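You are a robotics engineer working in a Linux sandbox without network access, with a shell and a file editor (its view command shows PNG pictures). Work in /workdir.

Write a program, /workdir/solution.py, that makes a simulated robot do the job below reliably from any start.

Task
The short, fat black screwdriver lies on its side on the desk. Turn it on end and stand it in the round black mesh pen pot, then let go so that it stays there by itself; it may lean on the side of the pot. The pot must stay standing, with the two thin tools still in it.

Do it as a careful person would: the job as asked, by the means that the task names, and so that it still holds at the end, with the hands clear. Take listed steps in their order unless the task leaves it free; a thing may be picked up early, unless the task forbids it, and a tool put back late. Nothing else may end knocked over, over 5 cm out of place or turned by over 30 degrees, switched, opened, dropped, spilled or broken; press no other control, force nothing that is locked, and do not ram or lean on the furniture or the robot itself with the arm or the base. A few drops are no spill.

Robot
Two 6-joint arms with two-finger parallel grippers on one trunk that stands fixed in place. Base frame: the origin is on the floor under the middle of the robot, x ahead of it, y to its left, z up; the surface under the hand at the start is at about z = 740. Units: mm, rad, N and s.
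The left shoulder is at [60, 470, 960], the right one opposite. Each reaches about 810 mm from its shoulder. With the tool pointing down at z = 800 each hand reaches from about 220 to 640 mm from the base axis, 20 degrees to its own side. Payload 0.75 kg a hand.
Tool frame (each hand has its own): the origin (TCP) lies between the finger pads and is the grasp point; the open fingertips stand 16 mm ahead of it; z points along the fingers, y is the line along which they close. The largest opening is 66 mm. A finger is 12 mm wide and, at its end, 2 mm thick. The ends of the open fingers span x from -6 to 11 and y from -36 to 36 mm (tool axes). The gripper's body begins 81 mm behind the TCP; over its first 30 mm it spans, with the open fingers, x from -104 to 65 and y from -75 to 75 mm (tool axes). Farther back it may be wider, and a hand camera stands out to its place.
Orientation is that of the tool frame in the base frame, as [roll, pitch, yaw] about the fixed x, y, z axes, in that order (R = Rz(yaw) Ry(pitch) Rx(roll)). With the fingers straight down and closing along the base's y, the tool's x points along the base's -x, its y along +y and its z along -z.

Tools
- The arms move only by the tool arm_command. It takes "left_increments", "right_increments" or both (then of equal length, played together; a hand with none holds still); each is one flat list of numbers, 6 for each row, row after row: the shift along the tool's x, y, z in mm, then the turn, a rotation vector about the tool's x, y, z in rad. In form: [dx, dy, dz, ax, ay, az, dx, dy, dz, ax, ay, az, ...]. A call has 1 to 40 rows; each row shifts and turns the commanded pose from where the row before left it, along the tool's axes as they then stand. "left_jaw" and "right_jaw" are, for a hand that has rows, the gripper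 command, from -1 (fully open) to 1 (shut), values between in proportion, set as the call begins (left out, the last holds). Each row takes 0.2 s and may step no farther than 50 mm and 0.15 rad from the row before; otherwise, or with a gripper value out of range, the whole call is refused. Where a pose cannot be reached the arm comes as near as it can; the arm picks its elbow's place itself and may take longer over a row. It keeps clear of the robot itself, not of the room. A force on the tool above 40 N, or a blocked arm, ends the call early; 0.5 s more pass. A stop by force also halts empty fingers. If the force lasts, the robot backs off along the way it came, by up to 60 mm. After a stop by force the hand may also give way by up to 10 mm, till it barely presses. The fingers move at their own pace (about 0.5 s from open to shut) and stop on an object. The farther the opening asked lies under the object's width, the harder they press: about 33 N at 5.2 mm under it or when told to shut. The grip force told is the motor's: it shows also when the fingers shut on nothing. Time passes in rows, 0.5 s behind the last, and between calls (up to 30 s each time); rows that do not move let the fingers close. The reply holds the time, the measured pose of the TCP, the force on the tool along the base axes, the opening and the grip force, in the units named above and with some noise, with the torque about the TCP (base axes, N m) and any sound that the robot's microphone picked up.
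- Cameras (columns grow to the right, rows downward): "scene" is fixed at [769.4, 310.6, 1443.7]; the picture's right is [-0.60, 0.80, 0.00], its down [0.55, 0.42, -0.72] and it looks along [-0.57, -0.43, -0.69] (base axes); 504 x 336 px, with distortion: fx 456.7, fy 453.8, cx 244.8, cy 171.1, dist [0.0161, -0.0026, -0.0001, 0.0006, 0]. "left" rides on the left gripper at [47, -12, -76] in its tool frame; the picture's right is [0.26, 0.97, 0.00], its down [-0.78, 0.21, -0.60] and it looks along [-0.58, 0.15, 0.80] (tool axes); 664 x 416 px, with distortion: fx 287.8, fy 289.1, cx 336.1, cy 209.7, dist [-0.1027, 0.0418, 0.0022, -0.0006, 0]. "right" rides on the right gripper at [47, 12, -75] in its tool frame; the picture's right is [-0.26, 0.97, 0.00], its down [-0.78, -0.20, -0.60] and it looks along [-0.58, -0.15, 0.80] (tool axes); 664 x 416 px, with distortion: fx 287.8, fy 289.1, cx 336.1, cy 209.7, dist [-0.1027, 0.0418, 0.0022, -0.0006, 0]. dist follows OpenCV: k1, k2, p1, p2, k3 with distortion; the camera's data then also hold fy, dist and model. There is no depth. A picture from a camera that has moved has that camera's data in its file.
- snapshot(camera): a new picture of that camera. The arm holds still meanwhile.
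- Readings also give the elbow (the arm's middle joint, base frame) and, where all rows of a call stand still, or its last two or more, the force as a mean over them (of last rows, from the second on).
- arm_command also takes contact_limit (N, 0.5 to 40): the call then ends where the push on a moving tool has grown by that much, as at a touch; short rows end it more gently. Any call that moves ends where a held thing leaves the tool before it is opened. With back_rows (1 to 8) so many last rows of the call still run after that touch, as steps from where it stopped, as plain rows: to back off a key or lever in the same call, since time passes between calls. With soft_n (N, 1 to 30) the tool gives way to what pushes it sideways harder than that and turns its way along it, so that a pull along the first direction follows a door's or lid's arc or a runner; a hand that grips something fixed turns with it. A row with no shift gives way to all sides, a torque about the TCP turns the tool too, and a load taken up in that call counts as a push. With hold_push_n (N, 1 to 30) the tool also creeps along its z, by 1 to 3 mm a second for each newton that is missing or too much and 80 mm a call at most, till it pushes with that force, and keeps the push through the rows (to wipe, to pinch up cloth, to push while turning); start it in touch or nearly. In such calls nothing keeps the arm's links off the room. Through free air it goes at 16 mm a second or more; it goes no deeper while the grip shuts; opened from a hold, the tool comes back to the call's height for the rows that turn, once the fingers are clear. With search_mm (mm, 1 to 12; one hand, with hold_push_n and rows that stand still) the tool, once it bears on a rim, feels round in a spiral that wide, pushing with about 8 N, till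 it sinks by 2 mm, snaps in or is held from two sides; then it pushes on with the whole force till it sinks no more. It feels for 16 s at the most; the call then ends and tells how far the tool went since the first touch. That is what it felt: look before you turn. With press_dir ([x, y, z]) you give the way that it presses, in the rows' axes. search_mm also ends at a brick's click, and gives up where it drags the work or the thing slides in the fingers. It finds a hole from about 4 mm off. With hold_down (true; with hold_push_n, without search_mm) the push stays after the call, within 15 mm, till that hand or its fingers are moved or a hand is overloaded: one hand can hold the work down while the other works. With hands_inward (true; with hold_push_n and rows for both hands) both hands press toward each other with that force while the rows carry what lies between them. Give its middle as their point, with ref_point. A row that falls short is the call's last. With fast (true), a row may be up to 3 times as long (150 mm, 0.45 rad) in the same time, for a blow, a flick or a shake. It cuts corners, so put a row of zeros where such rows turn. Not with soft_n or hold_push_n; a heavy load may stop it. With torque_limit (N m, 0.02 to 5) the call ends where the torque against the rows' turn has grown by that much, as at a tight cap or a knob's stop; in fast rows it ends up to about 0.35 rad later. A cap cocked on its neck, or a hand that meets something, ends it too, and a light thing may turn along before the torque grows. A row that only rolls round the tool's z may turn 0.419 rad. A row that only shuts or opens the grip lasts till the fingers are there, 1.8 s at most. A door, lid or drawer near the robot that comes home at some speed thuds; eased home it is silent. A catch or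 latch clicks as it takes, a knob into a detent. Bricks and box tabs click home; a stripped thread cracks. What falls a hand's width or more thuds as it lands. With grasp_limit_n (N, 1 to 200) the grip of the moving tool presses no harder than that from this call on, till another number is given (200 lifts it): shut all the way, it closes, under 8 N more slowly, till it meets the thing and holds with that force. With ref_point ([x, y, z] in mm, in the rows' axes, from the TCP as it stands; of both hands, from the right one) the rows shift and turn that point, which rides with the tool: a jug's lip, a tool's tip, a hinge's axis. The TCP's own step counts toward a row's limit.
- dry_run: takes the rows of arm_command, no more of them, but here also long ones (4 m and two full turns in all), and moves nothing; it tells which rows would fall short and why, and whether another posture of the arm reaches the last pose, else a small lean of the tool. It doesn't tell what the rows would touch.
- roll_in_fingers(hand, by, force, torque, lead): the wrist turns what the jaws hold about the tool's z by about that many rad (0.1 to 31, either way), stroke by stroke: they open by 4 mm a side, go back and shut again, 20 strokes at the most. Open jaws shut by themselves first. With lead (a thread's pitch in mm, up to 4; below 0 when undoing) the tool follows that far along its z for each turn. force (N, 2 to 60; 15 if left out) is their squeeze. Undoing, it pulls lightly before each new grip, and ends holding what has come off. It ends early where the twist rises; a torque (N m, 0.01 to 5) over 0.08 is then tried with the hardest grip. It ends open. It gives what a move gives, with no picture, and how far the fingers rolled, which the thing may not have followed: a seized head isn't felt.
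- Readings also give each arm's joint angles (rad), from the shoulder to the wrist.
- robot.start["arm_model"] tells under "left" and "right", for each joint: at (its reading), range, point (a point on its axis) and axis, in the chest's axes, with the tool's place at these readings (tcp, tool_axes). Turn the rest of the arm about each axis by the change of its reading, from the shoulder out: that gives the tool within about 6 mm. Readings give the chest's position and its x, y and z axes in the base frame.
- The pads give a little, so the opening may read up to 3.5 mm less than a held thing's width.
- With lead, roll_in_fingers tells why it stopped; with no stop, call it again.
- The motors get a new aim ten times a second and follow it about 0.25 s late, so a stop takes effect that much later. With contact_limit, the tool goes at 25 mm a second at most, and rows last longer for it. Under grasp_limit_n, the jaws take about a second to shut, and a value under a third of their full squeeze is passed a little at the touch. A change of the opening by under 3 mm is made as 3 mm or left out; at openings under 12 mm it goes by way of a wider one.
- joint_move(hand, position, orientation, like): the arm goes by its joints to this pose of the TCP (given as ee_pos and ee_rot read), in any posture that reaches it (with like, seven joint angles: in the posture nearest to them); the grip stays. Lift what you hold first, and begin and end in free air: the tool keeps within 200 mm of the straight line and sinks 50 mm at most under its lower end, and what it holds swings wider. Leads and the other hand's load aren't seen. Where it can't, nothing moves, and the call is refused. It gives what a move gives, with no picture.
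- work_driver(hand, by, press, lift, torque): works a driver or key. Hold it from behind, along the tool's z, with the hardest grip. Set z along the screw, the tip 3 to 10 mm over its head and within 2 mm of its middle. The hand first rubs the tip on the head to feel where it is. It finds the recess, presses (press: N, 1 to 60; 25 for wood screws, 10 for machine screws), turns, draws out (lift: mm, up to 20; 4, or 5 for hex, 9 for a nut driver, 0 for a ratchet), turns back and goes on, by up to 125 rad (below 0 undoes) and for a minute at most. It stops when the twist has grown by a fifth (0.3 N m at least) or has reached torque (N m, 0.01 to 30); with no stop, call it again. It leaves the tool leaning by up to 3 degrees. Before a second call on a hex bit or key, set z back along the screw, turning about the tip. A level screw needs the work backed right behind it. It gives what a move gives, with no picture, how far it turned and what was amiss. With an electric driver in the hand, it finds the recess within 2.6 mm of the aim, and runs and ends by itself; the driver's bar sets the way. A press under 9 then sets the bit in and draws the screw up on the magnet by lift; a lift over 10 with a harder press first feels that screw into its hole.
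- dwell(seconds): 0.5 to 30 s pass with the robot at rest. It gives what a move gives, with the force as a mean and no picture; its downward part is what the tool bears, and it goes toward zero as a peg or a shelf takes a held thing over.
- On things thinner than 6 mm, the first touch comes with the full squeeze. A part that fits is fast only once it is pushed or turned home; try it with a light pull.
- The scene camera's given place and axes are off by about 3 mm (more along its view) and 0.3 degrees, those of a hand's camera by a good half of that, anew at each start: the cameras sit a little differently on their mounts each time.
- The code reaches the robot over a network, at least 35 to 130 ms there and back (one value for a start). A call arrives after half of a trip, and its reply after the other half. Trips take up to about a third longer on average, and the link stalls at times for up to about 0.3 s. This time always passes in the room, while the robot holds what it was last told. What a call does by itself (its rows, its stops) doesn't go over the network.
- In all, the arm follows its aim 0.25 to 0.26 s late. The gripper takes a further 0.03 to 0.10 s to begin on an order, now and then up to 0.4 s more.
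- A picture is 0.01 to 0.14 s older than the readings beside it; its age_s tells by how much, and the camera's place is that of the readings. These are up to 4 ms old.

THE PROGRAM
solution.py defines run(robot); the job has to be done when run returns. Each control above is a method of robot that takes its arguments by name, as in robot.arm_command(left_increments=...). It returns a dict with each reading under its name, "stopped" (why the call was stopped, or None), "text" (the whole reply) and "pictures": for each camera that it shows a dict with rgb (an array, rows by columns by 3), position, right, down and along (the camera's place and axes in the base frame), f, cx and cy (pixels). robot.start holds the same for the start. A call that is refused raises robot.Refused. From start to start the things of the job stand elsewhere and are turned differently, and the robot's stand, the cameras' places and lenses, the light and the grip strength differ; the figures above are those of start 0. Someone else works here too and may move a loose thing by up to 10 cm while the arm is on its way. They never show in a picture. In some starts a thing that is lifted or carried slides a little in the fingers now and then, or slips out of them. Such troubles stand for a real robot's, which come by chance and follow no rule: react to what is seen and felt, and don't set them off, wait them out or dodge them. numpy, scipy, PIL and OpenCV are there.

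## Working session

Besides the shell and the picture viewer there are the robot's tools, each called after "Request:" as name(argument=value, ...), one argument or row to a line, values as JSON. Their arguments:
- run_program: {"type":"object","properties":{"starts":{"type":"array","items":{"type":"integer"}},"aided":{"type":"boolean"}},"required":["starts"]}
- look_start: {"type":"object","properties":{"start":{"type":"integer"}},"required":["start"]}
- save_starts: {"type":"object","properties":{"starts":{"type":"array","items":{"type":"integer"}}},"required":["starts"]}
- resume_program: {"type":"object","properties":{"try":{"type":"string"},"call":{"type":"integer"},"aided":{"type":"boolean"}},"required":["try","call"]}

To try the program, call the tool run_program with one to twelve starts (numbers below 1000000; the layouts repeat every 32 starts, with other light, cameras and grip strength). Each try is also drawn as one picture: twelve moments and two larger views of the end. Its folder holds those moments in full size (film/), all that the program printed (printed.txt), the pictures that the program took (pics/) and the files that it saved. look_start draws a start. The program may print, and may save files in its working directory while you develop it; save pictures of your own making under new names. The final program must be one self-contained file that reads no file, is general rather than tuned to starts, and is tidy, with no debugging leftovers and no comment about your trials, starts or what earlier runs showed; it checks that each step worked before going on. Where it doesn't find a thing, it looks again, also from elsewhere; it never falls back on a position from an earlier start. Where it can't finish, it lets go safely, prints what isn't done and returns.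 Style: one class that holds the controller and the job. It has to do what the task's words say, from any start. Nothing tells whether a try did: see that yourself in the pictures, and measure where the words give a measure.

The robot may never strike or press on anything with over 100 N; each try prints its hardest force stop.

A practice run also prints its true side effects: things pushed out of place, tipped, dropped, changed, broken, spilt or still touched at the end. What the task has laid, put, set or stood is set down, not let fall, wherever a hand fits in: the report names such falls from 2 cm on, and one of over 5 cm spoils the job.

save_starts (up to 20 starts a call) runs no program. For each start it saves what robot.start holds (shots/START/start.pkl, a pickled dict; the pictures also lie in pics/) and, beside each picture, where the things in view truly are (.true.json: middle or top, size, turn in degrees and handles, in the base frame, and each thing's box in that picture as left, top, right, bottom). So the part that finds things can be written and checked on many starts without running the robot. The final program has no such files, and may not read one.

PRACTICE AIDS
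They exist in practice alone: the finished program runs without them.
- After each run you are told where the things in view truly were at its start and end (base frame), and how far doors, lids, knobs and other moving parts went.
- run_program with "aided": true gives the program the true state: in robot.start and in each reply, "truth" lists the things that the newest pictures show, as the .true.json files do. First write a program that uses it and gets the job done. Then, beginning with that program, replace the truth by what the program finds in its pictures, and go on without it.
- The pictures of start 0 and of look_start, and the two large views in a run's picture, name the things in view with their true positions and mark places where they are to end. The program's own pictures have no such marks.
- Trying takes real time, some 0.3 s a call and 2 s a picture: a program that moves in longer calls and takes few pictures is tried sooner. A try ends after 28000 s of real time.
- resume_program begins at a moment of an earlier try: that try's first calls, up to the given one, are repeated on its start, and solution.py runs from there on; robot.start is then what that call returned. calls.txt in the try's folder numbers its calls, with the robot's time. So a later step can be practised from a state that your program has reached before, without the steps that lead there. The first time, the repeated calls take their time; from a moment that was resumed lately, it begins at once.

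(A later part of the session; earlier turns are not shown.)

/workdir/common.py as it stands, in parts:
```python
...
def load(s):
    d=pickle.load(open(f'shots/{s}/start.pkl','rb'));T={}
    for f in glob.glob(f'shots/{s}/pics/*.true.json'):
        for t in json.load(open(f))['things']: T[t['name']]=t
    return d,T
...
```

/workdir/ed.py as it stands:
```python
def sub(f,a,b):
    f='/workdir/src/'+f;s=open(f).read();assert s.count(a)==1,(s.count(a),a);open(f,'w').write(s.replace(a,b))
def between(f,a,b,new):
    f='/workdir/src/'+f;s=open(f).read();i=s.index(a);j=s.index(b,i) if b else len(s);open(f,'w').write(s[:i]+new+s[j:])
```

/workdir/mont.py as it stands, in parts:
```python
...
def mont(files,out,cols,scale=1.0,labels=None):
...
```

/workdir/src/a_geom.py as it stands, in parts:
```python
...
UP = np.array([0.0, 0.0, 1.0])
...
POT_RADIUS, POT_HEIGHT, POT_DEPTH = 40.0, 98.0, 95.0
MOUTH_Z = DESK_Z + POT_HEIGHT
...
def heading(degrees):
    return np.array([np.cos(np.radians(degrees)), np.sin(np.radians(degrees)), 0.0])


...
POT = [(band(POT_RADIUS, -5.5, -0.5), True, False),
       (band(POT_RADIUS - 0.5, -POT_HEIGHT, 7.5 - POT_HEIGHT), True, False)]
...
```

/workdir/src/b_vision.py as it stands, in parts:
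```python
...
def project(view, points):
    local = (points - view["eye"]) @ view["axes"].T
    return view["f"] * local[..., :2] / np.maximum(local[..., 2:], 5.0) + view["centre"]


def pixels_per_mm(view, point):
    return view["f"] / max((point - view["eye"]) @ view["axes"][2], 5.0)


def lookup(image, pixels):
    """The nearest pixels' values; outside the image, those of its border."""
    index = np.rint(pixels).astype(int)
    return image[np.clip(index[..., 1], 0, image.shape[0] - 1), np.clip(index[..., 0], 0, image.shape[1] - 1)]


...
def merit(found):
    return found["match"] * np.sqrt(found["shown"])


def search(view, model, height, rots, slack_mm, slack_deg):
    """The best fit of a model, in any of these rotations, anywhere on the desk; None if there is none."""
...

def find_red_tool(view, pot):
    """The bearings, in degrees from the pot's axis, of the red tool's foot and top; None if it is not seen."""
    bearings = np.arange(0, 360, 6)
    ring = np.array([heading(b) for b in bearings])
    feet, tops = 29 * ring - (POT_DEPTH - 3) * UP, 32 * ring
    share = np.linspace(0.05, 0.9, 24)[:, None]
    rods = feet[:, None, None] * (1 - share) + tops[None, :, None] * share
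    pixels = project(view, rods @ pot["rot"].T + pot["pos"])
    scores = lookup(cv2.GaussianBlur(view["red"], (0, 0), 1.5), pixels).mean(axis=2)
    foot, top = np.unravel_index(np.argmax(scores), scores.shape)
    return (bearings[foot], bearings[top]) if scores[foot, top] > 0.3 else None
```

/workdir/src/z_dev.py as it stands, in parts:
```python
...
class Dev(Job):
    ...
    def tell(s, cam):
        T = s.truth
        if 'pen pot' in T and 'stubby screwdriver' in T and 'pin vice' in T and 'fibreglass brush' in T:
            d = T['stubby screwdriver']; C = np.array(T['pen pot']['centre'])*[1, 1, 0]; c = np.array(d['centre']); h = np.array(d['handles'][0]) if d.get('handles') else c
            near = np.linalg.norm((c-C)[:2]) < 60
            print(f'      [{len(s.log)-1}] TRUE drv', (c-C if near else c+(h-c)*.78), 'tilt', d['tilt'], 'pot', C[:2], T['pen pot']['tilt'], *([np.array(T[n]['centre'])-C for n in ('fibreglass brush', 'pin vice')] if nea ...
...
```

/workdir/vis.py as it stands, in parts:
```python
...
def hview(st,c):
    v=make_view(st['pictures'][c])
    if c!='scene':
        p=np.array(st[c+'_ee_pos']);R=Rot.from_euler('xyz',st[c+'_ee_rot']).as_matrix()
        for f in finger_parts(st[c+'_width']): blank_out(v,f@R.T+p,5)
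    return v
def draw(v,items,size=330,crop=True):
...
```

View /workdir/runs/009_start11/fits.png

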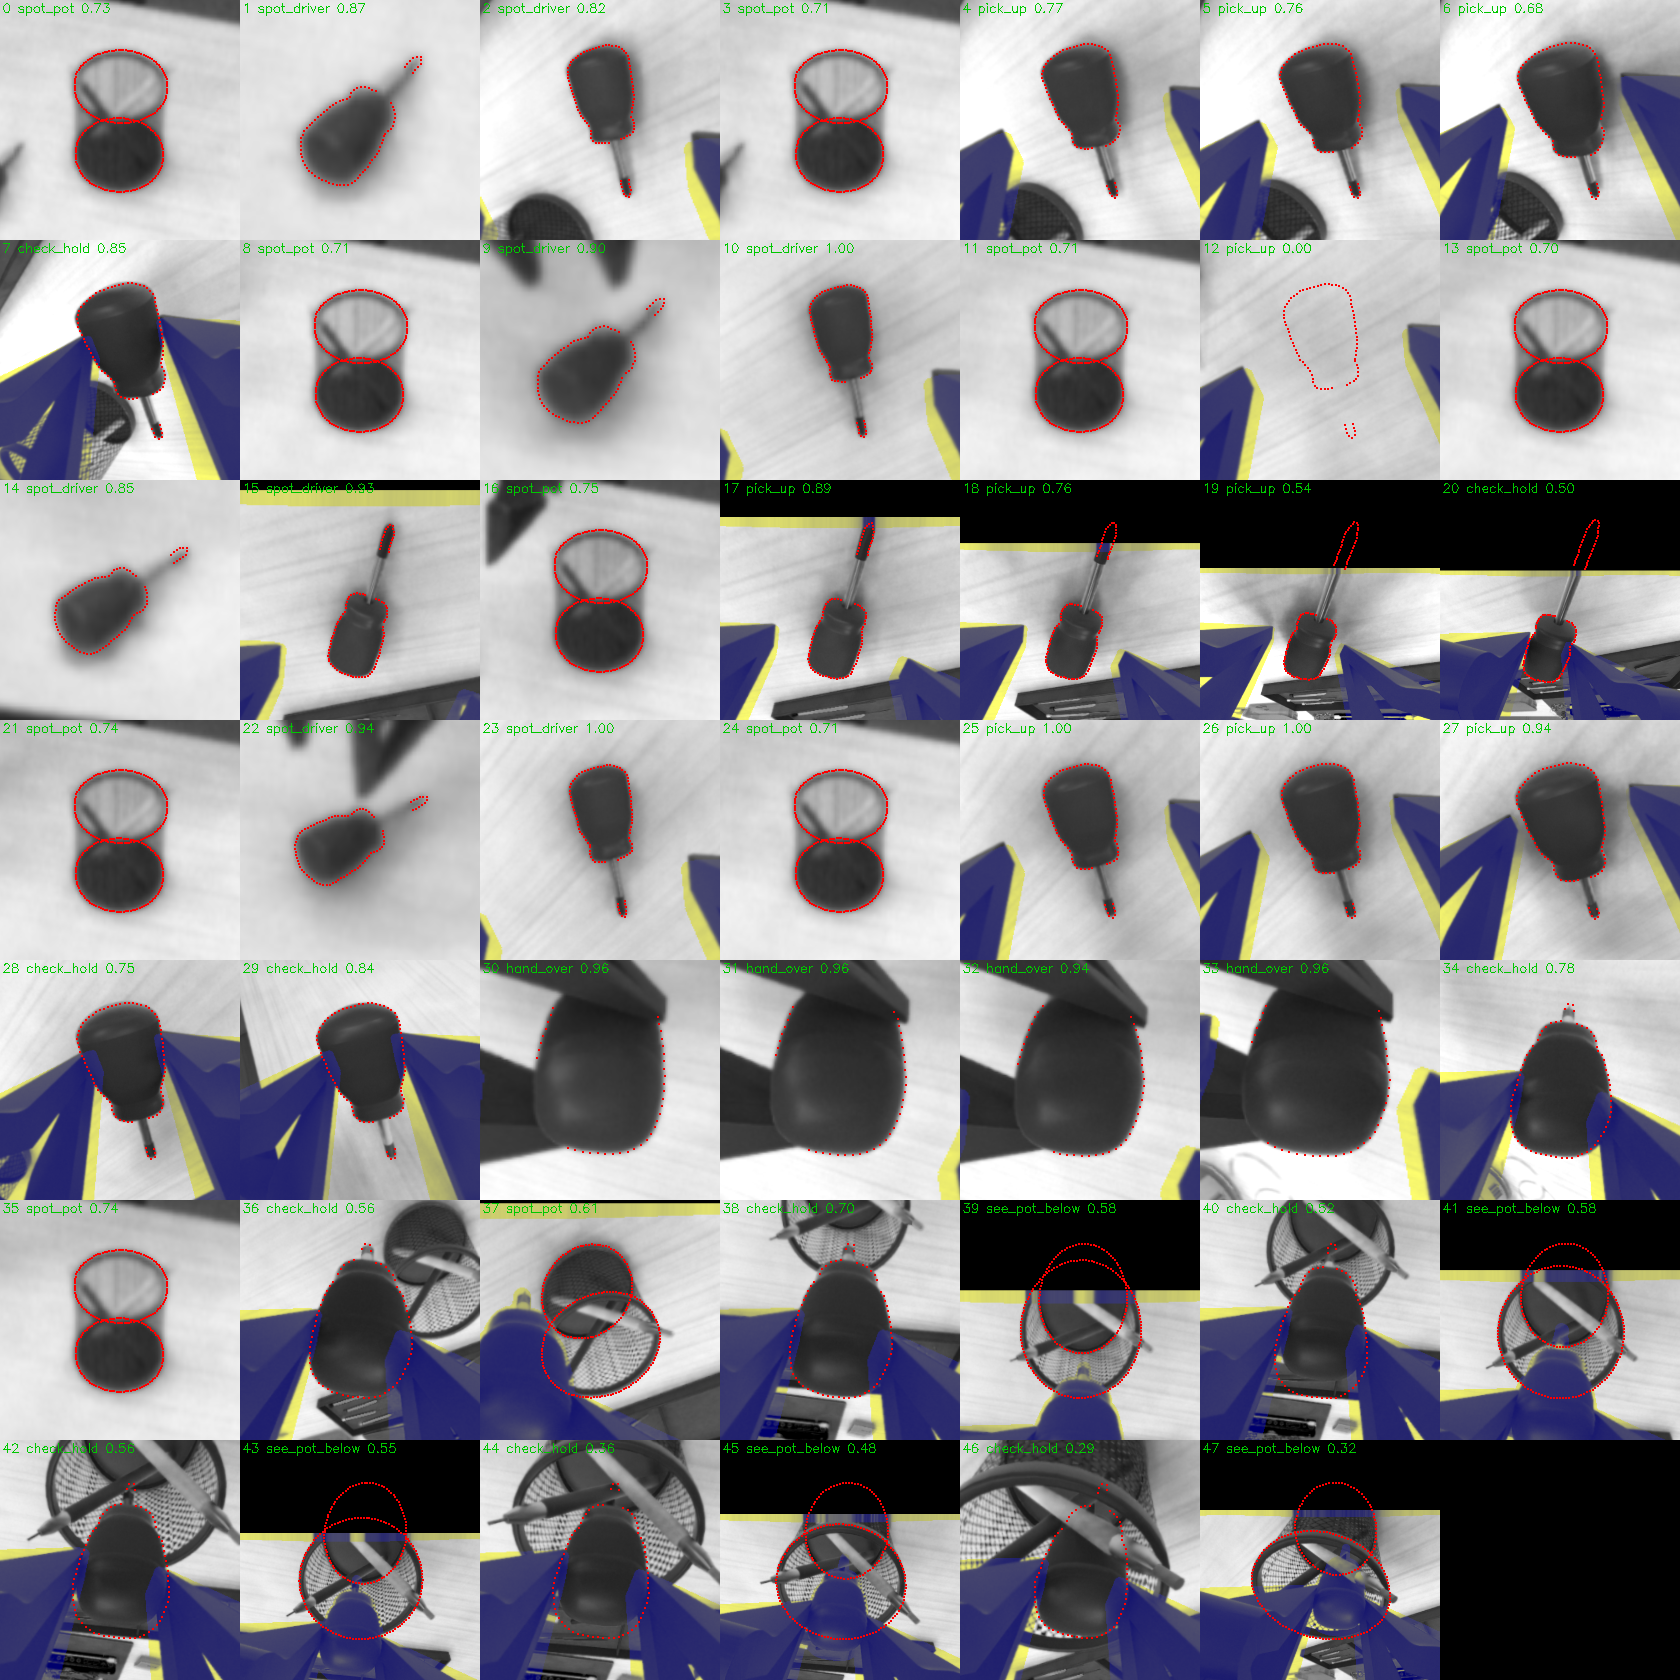

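```bash
cd /workdir && ./lg 9 2 | grep -n "" | sed -n '/ red /,$p' | grep -v "^[0-9]*: move\|^[0-9]*: travel" | cut -d: -f2- | cut -c1-150
```

```text
 red (np.int64(30) np.int64(174))
 [22] TRUE drv [-10 4 929] tilt 85 pot [380 100] 0 [-11 8 803] [11 -8 803]
 #25 track check_hold left[22] drv [365.1 100.1 947] az -99 el -87 m 0.63 s 0.63 d [0.4 -0.2 0.8]
 hold left [4.4 -1.1 18.5] [15.9 -0 74.1]
 #26 track see_pot_below left[22] pot [370.7 86.4 839.9] az 88 el 86 m 0.80 s 0.49 d [6.7 -7.2 -0.2]
 [23] TRUE drv [-5 -6 883] tilt 84 pot [380 100] 0 [-11 8 803] [11 -8 803]
 #27 track check_hold left[23] drv [370.7 91.3 902.8] az -126 el -85 m 0.70 s 0.65 d [-0.3 0.6 1.3]
 hold left [4.4 -0.6 17.2] [18.9 -0.6 71.1]
 #28 track see_pot_below left[23] pot [371.6 89.9 838.7] az 88 el 86 m 0.80 s 0.53 d [0.9 3.5 -1.2]
 [24] TRUE drv [-4 -6 857] tilt 86 pot [380 100] 0 [-11 8 803] [11 -8 803]
 #29 track check_hold left[24] drv [369.6 92.7 877.9] az -95 el -85 m 0.56 s 0.63 d [-0.7 0.4 1.7]
 hold left [4.5 -0.3 15.3] [19.2 -1.2 70.8]
 #30 track see_pot_below left[24] pot [372.2 92.5 837.7] az 87 el 86 m 0.77 s 0.55 d [0.7 2.6 -1]
 [25] TRUE drv [-1 -5 830] tilt 87 pot [380 100] 0 [-11 8 803] [11 -8 803]
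 #31 track check_hold left[25] drv [369.7 94.2 857.2] az -128 el -86 m 0.50 s 0.59 d [-2.5 0.3 6.5]
 hold left [4.7 -0.6 8.3] [21.2 -1.2 68.8]
 #32 track see_pot_below left[25] pot [373.1 95 837.9] az 81 el 86 m 0.61 s 0.59 d [0.9 2.5 0.2]
 twist_down l t95.7 2 [371.8 94.9 858.1] err [0.3 0 -3.5] 0.2 F [9.0 -15.5 -3.8] w 31.3
 gap 37.7 trail -3.5
 [26] TRUE drv [-2 -6 821] tilt 87 pot [380 100] 0 [-11 8 803] [11 -8 803]
 twist_down l t96.8 2 [371.4 95 852.7] err [-0.4 0.2 -0.4] 0.4 F [9.9 -16.2 -4.3] w 31.3
 gap 32.3 trail -3.9
 [27] TRUE drv [-4 -5 815] tilt 87 pot [381 99] 0 [-11 8 803] [11 -9 803]
 twist_down l t97.8 2 [371.7 94.3 852] err [0.3 -0.6 4.3] 0.6 F [8.6 -14.6 -1.6] w 31.3
 gap 31.6 trail 0.4
 [28] TRUE drv [-5 -5 814] tilt 86 pot [382 98] 0 [-11 9 803] [10 -10 803]
 twist_down l t98.8 2 [373.6 92.5 850.8] err [1.9 -1.7 3.8] 0.5 F [5.3 -10.3 3.5] w 31.3
 gap 30.3 trail 4.2
 [29] TRUE drv [-6 -7 813] tilt 86 pot [384 97] 0 [-11 9 803] [10 -11 803]
 twist_down l t99.8 2 [374.1 91.7 846.6] err [0.5 -0.7 0.8] 0.5 F [2.3 -3.8 7.8] w 31.3
 gap 26.0 trail 5.0
 [30] TRUE drv [-8 -7 808] tilt 86 pot [385 96] 0 [-11 12 804] [13 -9 803]
 twist_down l t100.9 2 [375.5 91.3 841.7] err [1.5 -0.3 0.1] 0.3 F [2.6 -4.4 9.4] w 31.3
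 gap 21.1 trail 5.0
 [31] TRUE drv [-7 -10 803] tilt 86 pot [384 98] 0 [-8 12 803] [15 -9 803]
 twist_down l t101.9 2 [376.5 89.7 841.1] err [1.1 -1.5 4.4] 0.8 F [3.5 -4.9 12.2] w 31.3
 gap 20.4 trail 9.4
 [32] TRUE drv [-7 -10 801] tilt 86 pot [384 96] 0 [-4 12 803] [14 -11 803]
 [33] TRUE drv [-7 -10 801] tilt 86 pot [384 96] 0 [-4 12 803] [14 -11 803]
 #33 track check_hold left[33] drv [374.2 89.3 833.2] az -83 el -84 m 0.32 s 0.58 d [-0.8 -0.4 1.6]
 #34 track see_pot_below left[33] pot [379.8 96.1 840.2] az 84 el 85 m 0.40 s 0.51 d [6.7 1.1 2.3]
Setback: the pot is not under the screwdriver
 [34] TRUE drv [3 -15 917] tilt 87 pot [378 104] 0 [-4 12 803] [7 -11 802]
 #35 search spot_pot scene[34] pot [380.8 108.7 838.8] az 116 el 90 m 0.63 s 1.00 
 [35] TRUE drv [307 95.6 945.3] tilt 90 pot [378 104] 0
 #36 track check_hold left[35] drv [300.4 89.8 944.1] az -43 el -83 m 0.84 s 0.64 d [2.3 -2.9 -9.7]
 hold left [4.9 -1 18.7] [15.4 -0.4 74.6]
 #37 search spot_pot left[35] pot [359.5 97.8 841.5] az 97 el 87 m 0.61 s 0.71 
 red (np.int64(12) np.int64(84))
 [36] TRUE drv [-18 7 925] tilt 85 pot [378 104] 0 [-4 12 803] [7 -11 802]
 #38 track check_hold left[36] drv [359.4 104.1 945.8] az -84 el -87 m 0.89 s 0.65 d [-0.1 -0.8 -0.8]
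 hold left [4.4 -1 19.7] [15.9 -0.5 74.1]
 #39 track see_pot_below left[36] pot [372.5 97 843.1] az 81 el 86 m 0.93 s 0.49 d [13 -0.8 1.6]
 [37] TRUE drv [-7 4 883] tilt 85 pot [378 104] 0 [-4 12 803] [7 -11 802]
 #40 track check_hold left[37] drv [372.5 101.4 903.6] az -127 el -88 m 0.86 s 0.65 d [-0.2 -0.4 -0.2]
 hold left [4.1 -1.2 20.1] [17.9 -1.1 72]
 #41 track see_pot_below left[37] pot [374.9 98.5 842.6] az 79 el 86 m 0.91 s 0.51 d [2.5 1.5 -0.5]
 [38] TRUE drv [-5 1 857] tilt 86 pot [378 104] 0 [-4 12 803] [7 -11 802]
 #42 track check_hold left[38] drv [375.6 100.7 878.6] az -100 el -86 m 0.81 s 0.65 d [0.2 0.2 0.1]
 hold left [4.2 -1 19.9] [17.7 -0.9 72.3]
 #43 track see_pot_below left[38] pot [376.5 100.2 842.1] az 78 el 86 m 0.87 s 0.52 d [1.5 1.6 -0.5]
 [39] TRUE drv [-4 1 833] tilt 86 pot [378 104] 0 [-4 12 803] [7 -11 802]
 #44 track check_hold left[39] drv [377 100.9 853.9] az -96 el -86 m 0.78 s 0.65 d [-0 -0.3 -0.6]
 hold left [4.1 -1 20.5] [17.9 -0.9 72.1]
 #45 track see_pot_below left[39] pot [377.8 100.7 842.7] az 73 el 87 m 0.71 s 0.59 d [1.3 0.5 0.6]
 twist_down l t120.1 3 [375.8 106.7 867.5] err [-2.4 2.2 -2] 0.5 F [-14.8 11.4 -0.8] w 30.9
 gap 31.2 trail -2.0
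 [40] TRUE drv [-7 4 827] tilt 86 pot [378 104] 0 [-4 12 803] [7 -11 802]
 twist_down l t121.4 3 [377.6 107.3 862.3] err [1.6 0.7 -0.2] 0.2 F [-14.8 11.5 0.3] w 30.9
 gap 26.1 trail -2.2
 [41] TRUE drv [-5 5 822] tilt 86 pot [378 104] 0 [-4 12 803] [7 -11 802]
 twist_down l t122.4 2 [377.9 106 858.9] err [0.1 -1.2 1.6] 0.5 F [-13.6 9.8 1.2] w 30.9
 gap 22.7 trail -0.6
 [42] TRUE drv [-4 4 818] tilt 87 pot [378 104] 0 [-4 12 803] [7 -11 802]
 twist_down l t123.4 2 [377.4 105.4 854.4] err [-0.7 -0.4 0.5] 0.3 F [-15.4 9.6 2.0] w 30.9
 gap 18.1 trail -0.1
 [43] TRUE drv [-5 1 814] tilt 87 pot [378 106] 0 [-4 12 803] [7 -11 802]
 twist_down l t124.4 2 [378.1 104.3 853] err [0.5 -0.9 3.6] 0.3 F [-15.2 10.8 5.9] w 30.9
 gap 16.7 trail 3.5
 [44] TRUE drv [-5 1 813] tilt 87 pot [378 106] 0 [-3 12 803] [7 -11 802]
 twist_down l t125.5 2 [377.2 105.8 843.3] err [-1 1.7 -4.7] 0.6 F [-15.5 10.9 1.0] w 30.9
 gap 7.0 trail -1.3
 [45] TRUE drv [-8 -4 803] tilt 87 pot [381 113] 0 [-2 12 803] [9 -16 803]
 twist_down l t126.5 2 [378.7 105.5 841.2] err [1.4 -0.1 2.9] 0.4 F [-14.8 11.7 3.7] w 30.9
 gap 5.0 trail 1.6
 [46] TRUE drv [-9 -4 801] tilt 87 pot [383 113] 0 [-2 13 803] [8 -17 803]
 twist_down l t127.6 2 [380.4 105 840.5] err [1.6 -0.3 4.3] 0.4 F [-13.2 11.8 9.0] w 30.9
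 gap 4.3 trail 5.9
 [47] TRUE drv [-9 -4 801] tilt 88 pot [386 112] 0 [-1 13 803] [6 -17 803]
 twist_down l t128.7 2 [381.5 103.5 839.3] err [1 -1.3 3.8] 0.5 F [-14.0 14.4 11.9] w 30.9
 gap 3.0 trail 9.7
 [48] TRUE drv [-10 -3 800] tilt 88 pot [388 110] 0 [0 14 803] [5 -17 803]
 [49] TRUE drv [-10 -3 800] tilt 88 pot [388 110] 0 [0 14 803] [5 -17 803]
 #46 track check_hold left[49] drv [382.8 103.3 825.1] az -118 el -86 m 0.48 s 0.63 d [3.7 2.2 6.5]
 hold left [5.9 -0.3 13] [17.1 -2.8 72.7]
 #47 track see_pot_below left[49] pot [388 108.7 839] az 83 el 87 m 0.47 s 0.56 d [10.2 7.9 -3.7]
END gap 12.8 trail 9.7
 twist_down l t129.7 1 [381.7 103.3 839.2] err [0.2 -0.2 -1.1] 0.6 F [-10.0 9.5 7.2] w 30.9
 jaws left 40.9 39.3 0.0
 [50] TRUE drv [-14 -3 791] tilt 95 pot [387 110] 0 [-6 17 803] [7 -18 804]
 [51] TRUE drv [-14 -3 791] tilt 95 pot [387 110] 0 [-6 17 803] [7 -18 804]
```

```bash
cd /workdir && ./lg 9 1 | tac | sed '/ red /q' | tac | grep -v "^ move\|^ travel" | cut -c1-150; cat runs/009_start1/printed.txt; cat mont.py; ls runs/009_start1/pics | tail -5
```

```text
 red (np.int64(18) np.int64(162))
 [32] TRUE drv [-2 5 921] tilt 84 pot [380 50] 0 [-11 8 803] [11 -8 803]
 #37 track check_hold left[32] drv [369 59.5 947.2] az -144 el -84 m 0.66 s 0.70 d [-0.6 0.4 2.5]
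 hold left [5.6 -1.2 16.3] [23.8 8.9 64.5]
 #38 track see_pot_below left[32] pot [367.2 46.4 845.3] az 54 el 84 m 0.82 s 0.39 d [5 -3.6 5]
 [33] TRUE drv [-2 -7 883] tilt 83 pot [380 50] 0 [-11 8 803] [11 -8 803]
 #39 track check_hold left[33] drv [369 51.4 914.2] az -133 el -83 m 0.56 s 0.68 d [-1.9 1.5 4.7]
 hold left [6 -1.8 11] [24.5 8.6 63.8]
 #40 track see_pot_below left[33] pot [371.7 50 843.8] az 55 el 84 m 0.80 s 0.46 d [4.5 3.6 -1.4]
 [34] TRUE drv [3 -6 850] tilt 82 pot [380 50] 0 [-11 8 803] [11 -8 803]
 #41 track check_hold left[34] drv [375.4 52.4 877.4] az -109 el -84 m 0.60 s 0.71 d [0.8 -0.7 -3.5]
 hold left [6.5 -1.3 14.6] [23.1 8.3 65.3]
 #42 track see_pot_below left[34] pot [376 52.9 842.8] az 55 el 85 m 0.79 s 0.48 d [4.4 2.8 -1]
 [35] TRUE drv [2 -4 826] tilt 83 pot [380 50] 0 [-11 8 803] [11 -8 803]
 #43 track check_hold left[35] drv [376 53.6 854.1] az -97 el -86 m 0.54 s 0.70 d [0.2 -0.2 0.5]
 hold left [6 -1.5 14.3] [20.9 9.3 67]
 #44 track see_pot_below left[35] pot [377.9 54.6 842.9] az 59 el 85 m 0.47 s 0.57 d [1.9 1.7 0.1]
 twist_down l t120.6 3 [378.5 57.2 864] err [0.2 -0.9 0.2] 0.4 F [1.3 -3.1 5.8] w 35.6
 gap 33.1 trail 0.2
 [36] TRUE drv [1 -5 821] tilt 84 pot [380 50] 0 [-11 8 803] [11 -8 803]
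 twist_down l t122.1 3 [378.2 58.2 858.9] err [-0.6 1.2 -0.1] 0.1 F [-1.6 2.6 4.3] w 35.6
 gap 28.1 trail 0.1
 [37] TRUE drv [0 -4 815] tilt 84 pot [380 50] 0 [-11 9 803] [11 -8 803]
 twist_down l t123.3 2 [377.7 57.3 855.2] err [-0.8 -0.6 1.3] 0.1 F [-8.6 9.5 3.3] w 35.3
 gap 24.3 trail 1.4
 [38] TRUE drv [-1 -6 810] tilt 84 pot [379 51] 0 [-12 9 803] [11 -8 803]
 twist_down l t124.5 2 [379 55.7 853.5] err [1 -1.3 3.3] 0.4 F [-11.2 9.5 4.2] w 35.3
 gap 22.6 trail 4.6
 [39] TRUE drv [-1 -7 808] tilt 84 pot [379 51] 0 [-11 9 803] [12 -9 803]
 twist_down l t125.7 2 [381.3 54.2 853.1] err [2.1 -1.2 4.6] 0.6 F [-10.5 9.2 8.7] w 35.3
 gap 22.2 trail 9.2
 [40] TRUE drv [-1 -8 807] tilt 84 pot [381 50] 0 [-11 9 803] [12 -10 803]
 [41] TRUE drv [-1 -8 807] tilt 84 pot [381 50] 0 [-11 9 803] [12 -10 803]
 #45 track check_hold left[41] drv [378.7 49.5 835.2] az -84 el -80 m 0.58 s 0.69 d [0.8 -1.1 -3.2]
 hold left [6.1 -0.9 17.7] [16.5 7 72]
 #46 track see_pot_below left[41] pot [382.7 55.1 845.7] az 59 el 84 m 0.42 s 0.56 d [4.8 0.5 2.8]
END gap 16.3 trail 9.2
 twist_down l t126.9 1 [381.4 54 852.6] err [0.1 -0.2 -1.5] 0.2 F [0.3 0.9 3.8] w 35.3
 jaws left 45.3 45.3 0.0
 [42] TRUE drv [3 -13 791] tilt 87 pot [381 50] 0 [-11 9 803] [19 -10 805]
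 [43] TRUE drv [3 -13 791] tilt 87 pot [381 50] 0 [-11 9 803] [19 -10 805]
PLAN ('right', (12, 0, 0), True)
Setback: the screwdriver is not under the hand
PLAN ('right', (6, 8, 0), True)
Setback: the right arm stopped: stopped in row 5 (right hand): the held thing left the tool; the commanded pose is now the measured one
PLAN ('right', (6, 8, 0), True)
Setback: the right arm stopped: stopped in row 16 (right hand): the held thing left the tool; the commanded pose is now the measured one
PLAN ('right', (12, 0, 0), True)
END gap 16.3 trail 9.2

import sys,cv2,numpy as np
def mont(files,out,cols,scale=1.0,labels=None):
    ims=[cv2.imread(f) if isinstance(f,str) else f for f in files]
    ims=[cv2.resize(i,None,fx=scale,fy=scale,interpolation=cv2.INTER_AREA if scale<1 else cv2.INTER_CUBIC) for i in ims]
    h=max(i.shape[0] for i in ims);w=max(i.shape[1] for i in ims)
    rows=(len(ims)+cols-1)//cols
    M=np.zeros((rows*h,cols*w,3),np.uint8)
    for k,i in enumerate(ims):
        r,c=divmod(k,cols);M[r*h:r*h+i.shape[0],c*w:c*w+i.shape[1]]=i
        l=labels[k] if labels else (files[k][-26:] if isinstance(files[k],str) else str(k))
        cv2.putText(M,l,(c*w+3,r*h+12),0,0.45,(0,255,0),1)
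    cv2.imwrite(out,M)
if __name__=='__main__':
    mont(sys.argv[4:],sys.argv[1],int(sys.argv[2]),float(sys.argv[3]))
126_left.png
132_left.json
132_left.png
135_scene.json
135_scene.png
```

```bash
cd /workdir && ./lg 9 1 | grep -E "hold|jaws|Setback|hand_over|EXTRA" | cut -c1-150; cat vis.py common.py
```

```text
 jaws right 60.0 60.1 0.1
Setback: the screwdriver is not under the hand
 jaws right 60.0 60.1 0.2
 jaws right 0.0 35.6 21.6
 hold right [2.5 0.4 5.8] [-87.5 -0.7 -2.4]
 EXTRA 29.0 {'stopped': 'stopped in row 5 (right hand): the held thing left the tool; the commanded pose is now the measured one' 'stopped in row 5 (r
Setback: the right arm stopped: stopped in row 5 (right hand): the held thing left the tool; the commanded pose is now the measured one
 jaws right 60.0 59.8 0.1
 jaws right 0.0 33.5 22.1
 hold right [2.6 -0.7 7.5] [-88.2 -0.2 -1.8]
 #19 track check_hold right[16] drv [262.4 -135.2 794.9] az 108 el -4 m 0.98 s 0.76 d [0.4 0.1 0.2]
 hold right [2.6 -0.4 7.3] [-88 -0.2 -2]
 EXTRA 51.5 {'stopped': 'stopped in row 16 (right hand): the held thing left the tool; the commanded pose is now the measured one' 'stopped in row 16 
Setback: the right arm stopped: stopped in row 16 (right hand): the held thing left the tool; the commanded pose is now the measured one
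 jaws right 60.0 59.8 0.0
 jaws right 0.0 29.8 21.8
 hold right [1.8 -0.8 4.4] [-81.2 -0 -8.8]
 #27 track check_hold right[23] drv [305.7 -122.7 795.7] az 5 el -4 m 0.86 s 0.70 d [0.9 -2.3 1.9]
 hold right [1.4 -2.4 2.4] [-80.9 2.6 -8.7]
 #28 track check_hold right[24] drv [382.5 -142.7 839.1] az -88 el -60 m 0.72 s 0.61 d [1.4 -3.8 0.5]
 hold right [0.6 -1 -1.3] [-80 3.8 -9.3]
 jaws left 54.0 53.9 0.0
 #29 track hand_over left[25] drv [382.2 -133.8 842.7] az -88 el -57 m 0.87 s 1.00 d [0.6 8.1 3.6]
 #30 track hand_over left[26] drv [387 -132.6 846.7] az -86 el -57 m 0.59 s 1.00 d [4.8 1.2 4]
 #31 track hand_over left[27] drv [382.1 -133.1 851.6] az -86 el -57 m 0.89 s 1.00 d [-4.8 -0.5 4.9]
 #32 track hand_over left[28] drv [382.3 -131 852.6] az -86 el -57 m 0.50 s 0.81 d [0.2 2.1 1]
 jaws left 0.0 35.6 22.1
 jaws right 60.0 59.5 0.1
 hold left [3.4 1.1 20.5] [14.9 -0 75.1]
 #33 track check_hold left[29] drv [379.1 -132.9 856.1] az -98 el -65 m 0.74 s 0.72 d [-3.2 -0.5 2]
 hold left [6.1 -1.4 18.2] [20.3 7.8 68.1]
 #35 track check_hold left[31] drv [300.5 39.2 952.6] az 110 el -88 m 0.86 s 0.73 d [0.8 -0 -0.5]
 hold left [5.8 -0.7 18.8] [22.8 8.4 65.5]
 #37 track check_hold left[32] drv [369 59.5 947.2] az -144 el -84 m 0.66 s 0.70 d [-0.6 0.4 2.5]
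 hold left [5.6 -1.2 16.3] [23.8 8.9 64.5]
 #39 track check_hold left[33] drv [369 51.4 914.2] az -133 el -83 m 0.56 s 0.68 d [-1.9 1.5 4.7]
 hold left [6 -1.8 11] [24.5 8.6 63.8]
 #41 track check_hold left[34] drv [375.4 52.4 877.4] az -109 el -84 m 0.60 s 0.71 d [0.8 -0.7 -3.5]
 hold left [6.5 -1.3 14.6] [23.1 8.3 65.3]
 #43 track check_hold left[35] drv [376 53.6 854.1] az -97 el -86 m 0.54 s 0.70 d [0.2 -0.2 0.5]
 hold left [6 -1.5 14.3] [20.9 9.3 67]
 #45 track check_hold left[41] drv [378.7 49.5 835.2] az -84 el -80 m 0.58 s 0.69 d [0.8 -1.1 -3.2]
 hold left [6.1 -0.9 17.7] [16.5 7 72]
 jaws left 45.3 45.3 0.0
from common import *
from mont import mont
exec(open('src/a_geom.py').read()+open('src/b_vision.py').read())
def hview(st,c):
    v=make_view(st['pictures'][c])
    if c!='scene':
        p=np.array(st[c+'_ee_pos']);R=Rot.from_euler('xyz',st[c+'_ee_rot']).as_matrix()
        for f in finger_parts(st[c+'_width']): blank_out(v,f@R.T+p,5)
    return v
def draw(v,items,size=330,crop=True):
    g=np.clip(v['warmth']*200+20,0,255).astype(np.uint8);im=np.dstack([g,g,g]);im[v['seen']==0,0]=110
    k=4;im=cv2.resize(im,None,fx=k,fy=k,interpolation=cv2.INTER_LINEAR);al=[]
    for m,f in items:
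        P,N=outline(v,m,f['pos'],f['rot'],2.);uv=(project(v,P)+.5)*k-.5;al.append(uv)
    al=np.vstack(al);c=(al.min(0)+al.max(0))/2;w=int(min(np.ptp(al,axis=0).max()*1.35+20,2500))
    for u in al: cv2.circle(im,tuple(np.rint(u).astype(int).tolist()),max(1,w//280),(0,0,255),-1)
    return cv2.resize(cv2.getRectSubPix(im,(w,w),tuple(c.tolist())),(size,size),interpolation=cv2.INTER_AREA)
import pickle,json,glob,cv2,numpy as np
from scipy.spatial.transform import Rotation as Rot
np.set_printoptions(precision=2,suppress=True,linewidth=170)
def load(s):
    d=pickle.load(open(f'shots/{s}/start.pkl','rb'));T={}
    for f in glob.glob(f'shots/{s}/pics/*.true.json'):
        for t in json.load(open(f))['things']: T[t['name']]=t
    return d,T
def proj(p,P):
    P=np.asarray(P,float);R=np.array([p['right'],p['down'],p['along']])
    q=(P-p['position'])@R.T;x=q[...,0]/q[...,2];y=q[...,1]/q[...,2]
    k1,k2,p1,p2,k3=p['dist'];r=x*x+y*y;g=1+k1*r+k2*r*r+k3*r**3
    return np.stack([p['f']*(x*g+2*p1*x*y+p2*(r+2*x*x))+p['cx'],p['fy']*(y*g+p1*(r+2*y*y)+2*p2*x*y)+p['cy']],-1)
def rect(p,P):
    uv=proj(p,P).astype(np.float32)
    return cv2.remap(p['rgb'][...,::-1].copy(),uv[...,0],uv[...,1],cv2.INTER_CUBIC)
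```

```bash
cd /workdir && cat > t6.py <<'E'
import pickle,cv2,numpy as np
from mont import mont
L=pickle.load(open('runs/009_start11/log.pkl','rb'))
L1=pickle.load(open('runs/009_start1/log.pkl','rb'))
ims=[]
for l,i in ((L,32),(L,33),(L,45),(L1,29),(L1,31),(L1,42)):
    c,s=l[i]; ims.append(np.ascontiguousarray(np.array(s['pictures'][c]['rgb'],np.uint8)[...,::-1]))
mont(ims,'pics/m.png',3,0.9)
E
python3 t6.py
```

```text
(no output)
```

View /workdir/pics/m.png

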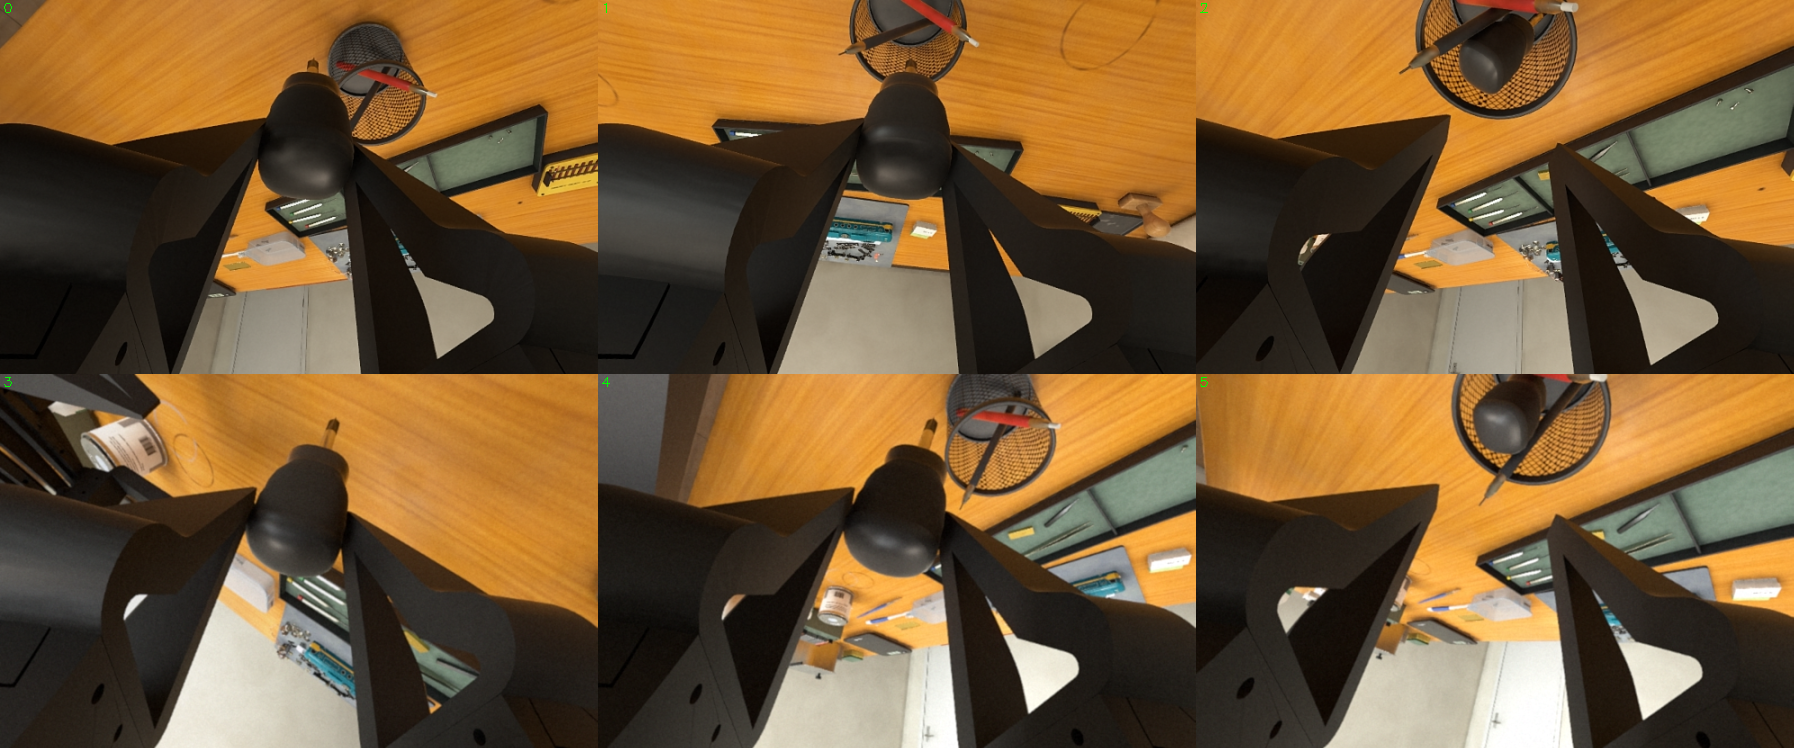

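```bash
cd /workdir && cat > e1.py <<'E'
from ed import *
between('b_vision.py','def find_red_tool',None,'''def find_red_tool(view, pot):
    """The bearings, in degrees from the pot's axis, of the red tool's foot and top; None if it is not seen."""
    bearings = np.arange(0, 360, 5)
    ring = np.array([heading(b) for b in bearings])
    feet, tops = 31 * ring - (POT_DEPTH - 3) * UP, 32 * ring
    share = np.linspace(0.05, 0.95, 24)[:, None]
    rods = feet[:, None, None] * (1 - share) + tops[None, :, None] * share
    pixels = project(view, rods @ pot["rot"].T + pot["pos"])
    redness = lookup(cv2.GaussianBlur(view["red"], (0, 0), pixels_per_mm(view, pot["pos"])), pixels).mean(axis=2)
    scores = (redness - 0.2) * np.linalg.norm(pixels[:, :, -1] - pixels[:, :, 0], axis=2)
    foot, top = np.unravel_index(np.argmax(scores), scores.shape)
    return (bearings[foot], bearings[top]) if redness[foot, top] > 0.25 else None


''')
E
python3 e1.py; cat > t7.py <<'E'
from vis import *
import sys
src=open('src/b_vision.py').read();i=src.index('def find_red_tool')
exec(src[i:].replace("return (bearings[foot], bearings[top]) if redness[foot, top] > 0.25 else None","return int(bearings[foot]), int(bearings[top]), round(float(redness[foot,top]),2)"))
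for r,ids in (('009_start11',(32,33,34,45,46)),('009_start1',(31,32,33,42,43)),('009_start2',(21,22,23,35,36,50,51))):
    L=pickle.load(open(f'runs/{r}/log.pkl','rb'))
    for i in ids:
        c,s=L[i];v=hview(s,c)
        slack = ([40, 40, 1], 0.5) if c == "scene" else ([20, 20, 8], 4)
        pot=search(v,POT,MOUTH_Z,[np.eye(3)],*slack)
        print(r,i,c,pot and (pot['pos'],round(merit(pot),2),find_red_tool(v,pot)))
for s in range(0,32,3):
    d,T=load(s);v=hview(d,'scene');pot=search(v,POT,MOUTH_Z,[np.eye(3)],[40,40,1],.5)
    print(s,find_red_tool(v,pot),np.array(T['fibreglass brush']['centre'])-T['pen pot']['centre'],T['pen pot'].get('turn'),T['pen pot'].get('yaw'))
E
python3 t7.py
```

```text
009_start11 32 left (array([420.85, 147.36, 845.03]), np.float64(0.57), (245, 100, 0.85))
009_start11 33 left (array([422.47, 145.28, 845.46]), np.float64(0.54), (215, 95, 0.72))
009_start11 34 left (array([423.48, 147.17, 843.96]), np.float64(0.55), (245, 105, 1.0))
009_start11 45 left (array([420.12, 143.38, 844.99]), np.float64(0.56), (110, 200, 0.86))
009_start11 46 scene (array([421.25, 143.56, 838.13]), np.float64(0.65), (215, 120, 0.27))
009_start1 31 left (array([362.03,  49.99, 840.31]), np.float64(0.58), (245, 100, 0.75))
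009_start1 32 left (array([366.98,  46.33, 845.25]), np.float64(0.49), (170, 80, 0.8))
009_start1 33 left (array([371.62,  49.98, 843.69]), np.float64(0.51), (210, 85, 0.71))
009_start1 42 left (array([374.61,  49.41, 848.1 ]), np.float64(0.57), (165, 55, 0.65))
009_start1 43 scene (array([383.28,  45.42, 838.75]), np.float64(0.66), (190, 110, 0.8))
009_start2 21 left (array([365.66,  93.62, 838.34]), np.float64(0.47), (250, 105, 0.72))
009_start2 22 left (array([370.67,  86.41, 839.88]), np.float64(0.53), (230, 100, 0.71))
009_start2 23 left (array([371.54,  89.91, 838.7 ]), np.float64(0.55), (245, 105, 0.96))
009_start2 35 left (array([360.57,  97.9 , 840.46]), np.float64(0.49), (230, 80, 0.81))
009_start2 36 left (array([372.54,  97.  , 843.  ]), np.float64(0.62), (85, 225, 0.51))
009_start2 50 left (array([385.82, 105.38, 841.34]), np.float64(0.6), (85, 140, 0.54))
009_start2 51 scene (array([389.55, 114.39, 838.81]), np.float64(0.64), (155, 75, 0.8))
0 (260, 110, 0.72) [-11.   9.  14.] None 90.0
3 (250, 110, 0.92) [-11.   8.  14.] None 90.0
6 (240, 110, 0.67) [-11.   9.  14.] None 90.0
9 (260, 110, 0.41) [-11.   8.  14.] None 90.0
12 (255, 110, 0.7) [-11.   8.  14.] None 90.0
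15 (265, 110, 0.79) [-11.   8.  14.] None 90.0
18 (210, 115, 0.97) [-11.   8.  14.] None 90.0
21 (255, 110, 0.72) [-11.   9.  14.] None 90.0
24 (255, 110, 0.76) [-11.   9.  14.] None 90.0
27 (255, 110, 0.6) [-11.   8.  14.] None 90.0
30 (280, 100, 0.0) [-11.   8.  14.] None 90.0
```

```bash
cd /workdir && cat > e2.py <<'E'
from ed import *
s=open('src/b_vision.py').read()
s+='''def handle_in_pot(view, pot):
    """Whether the pot's mouth shows a solid black patch as wide as the screwdriver's handle."""
    disc = np.array([r * heading(b) for r in (0.3, 0.65, 1.0) for b in range(0, 360, 20)])
    places = (21 * disc - 16 * UP) @ pot["rot"].T + pot["pos"]
    pixels = project(view, places)[:, None] + 11 * pixels_per_mm(view, pot["pos"]) * disc[:, :2]
    return (lookup(view["black"], pixels) * lookup(view["seen"], pixels)).mean(axis=1).max() > 0.88


'''
open('src/b_vision.py','w').write(s)
E
python3 e2.py; cat > t8.py <<'E'
from vis import *
import sys
src=open('src/b_vision.py').read();i=src.index('def handle_in_pot')
exec(src[i:].replace(" > 0.88",""))
ims=[]
for r,ids in (('009_start11',(31,32,45,46)),('009_start1',(30,31,42,43)),('009_start2',(20,21,50,51))):
    L=pickle.load(open(f'runs/{r}/log.pkl','rb'))
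    for i in ids:
        c,s=L[i];v=hview(s,c)
        slack = ([40, 40, 1], 0.5) if c == "scene" else ([20, 20, 8], 4)
        pot=search(v,POT,MOUTH_Z,[np.eye(3)],*slack)
        print(r,i,c,pot and (round(merit(pot),2),round(float(handle_in_pot(v,pot)),2)))
        if c=='scene': ims.append(draw(v,[(POT,pot)],160))
o=[]
for s in range(0,32):
    d,T=load(s);v=hview(d,'scene');pot=search(v,POT,MOUTH_Z,[np.eye(3)],[40,40,1],.5)
    o.append(round(float(handle_in_pot(v,pot)),2));ims.append(draw(v,[(POT,pot)],160))
print(o);mont(ims,'pics/m.png',10)
E
python3 t8.py
```

```text
009_start11 31 scene (np.float64(0.74), 0.42)
009_start11 32 left (np.float64(0.57), 0.91)
009_start11 45 left (np.float64(0.56), 1.0)
009_start11 46 scene (np.float64(0.65), 0.97)
009_start1 30 scene (np.float64(0.74), 1.0)
009_start1 31 left (np.float64(0.58), 0.81)
009_start1 42 left (np.float64(0.57), 1.0)
009_start1 43 scene (np.float64(0.66), 1.0)
009_start2 20 scene (np.float64(0.75), 1.0)
009_start2 21 left (np.float64(0.47), 0.86)
009_start2 50 left (np.float64(0.6), 1.0)
009_start2 51 scene (np.float64(0.64), 1.0)
[0.9, 1.0, 1.0, 0.86, 0.54, 0.73, 0.6, 0.59, 0.96, 0.96, 0.56, 0.44, 1.0, 0.85, 1.0, 0.54, 1.0, 0.9, 0.82, 0.87, 0.52, 0.58, 0.77, 0.9, 0.87, 0.77, 0.48, 0.59, 0.82, 0.59, 0.67, 0.63]
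```

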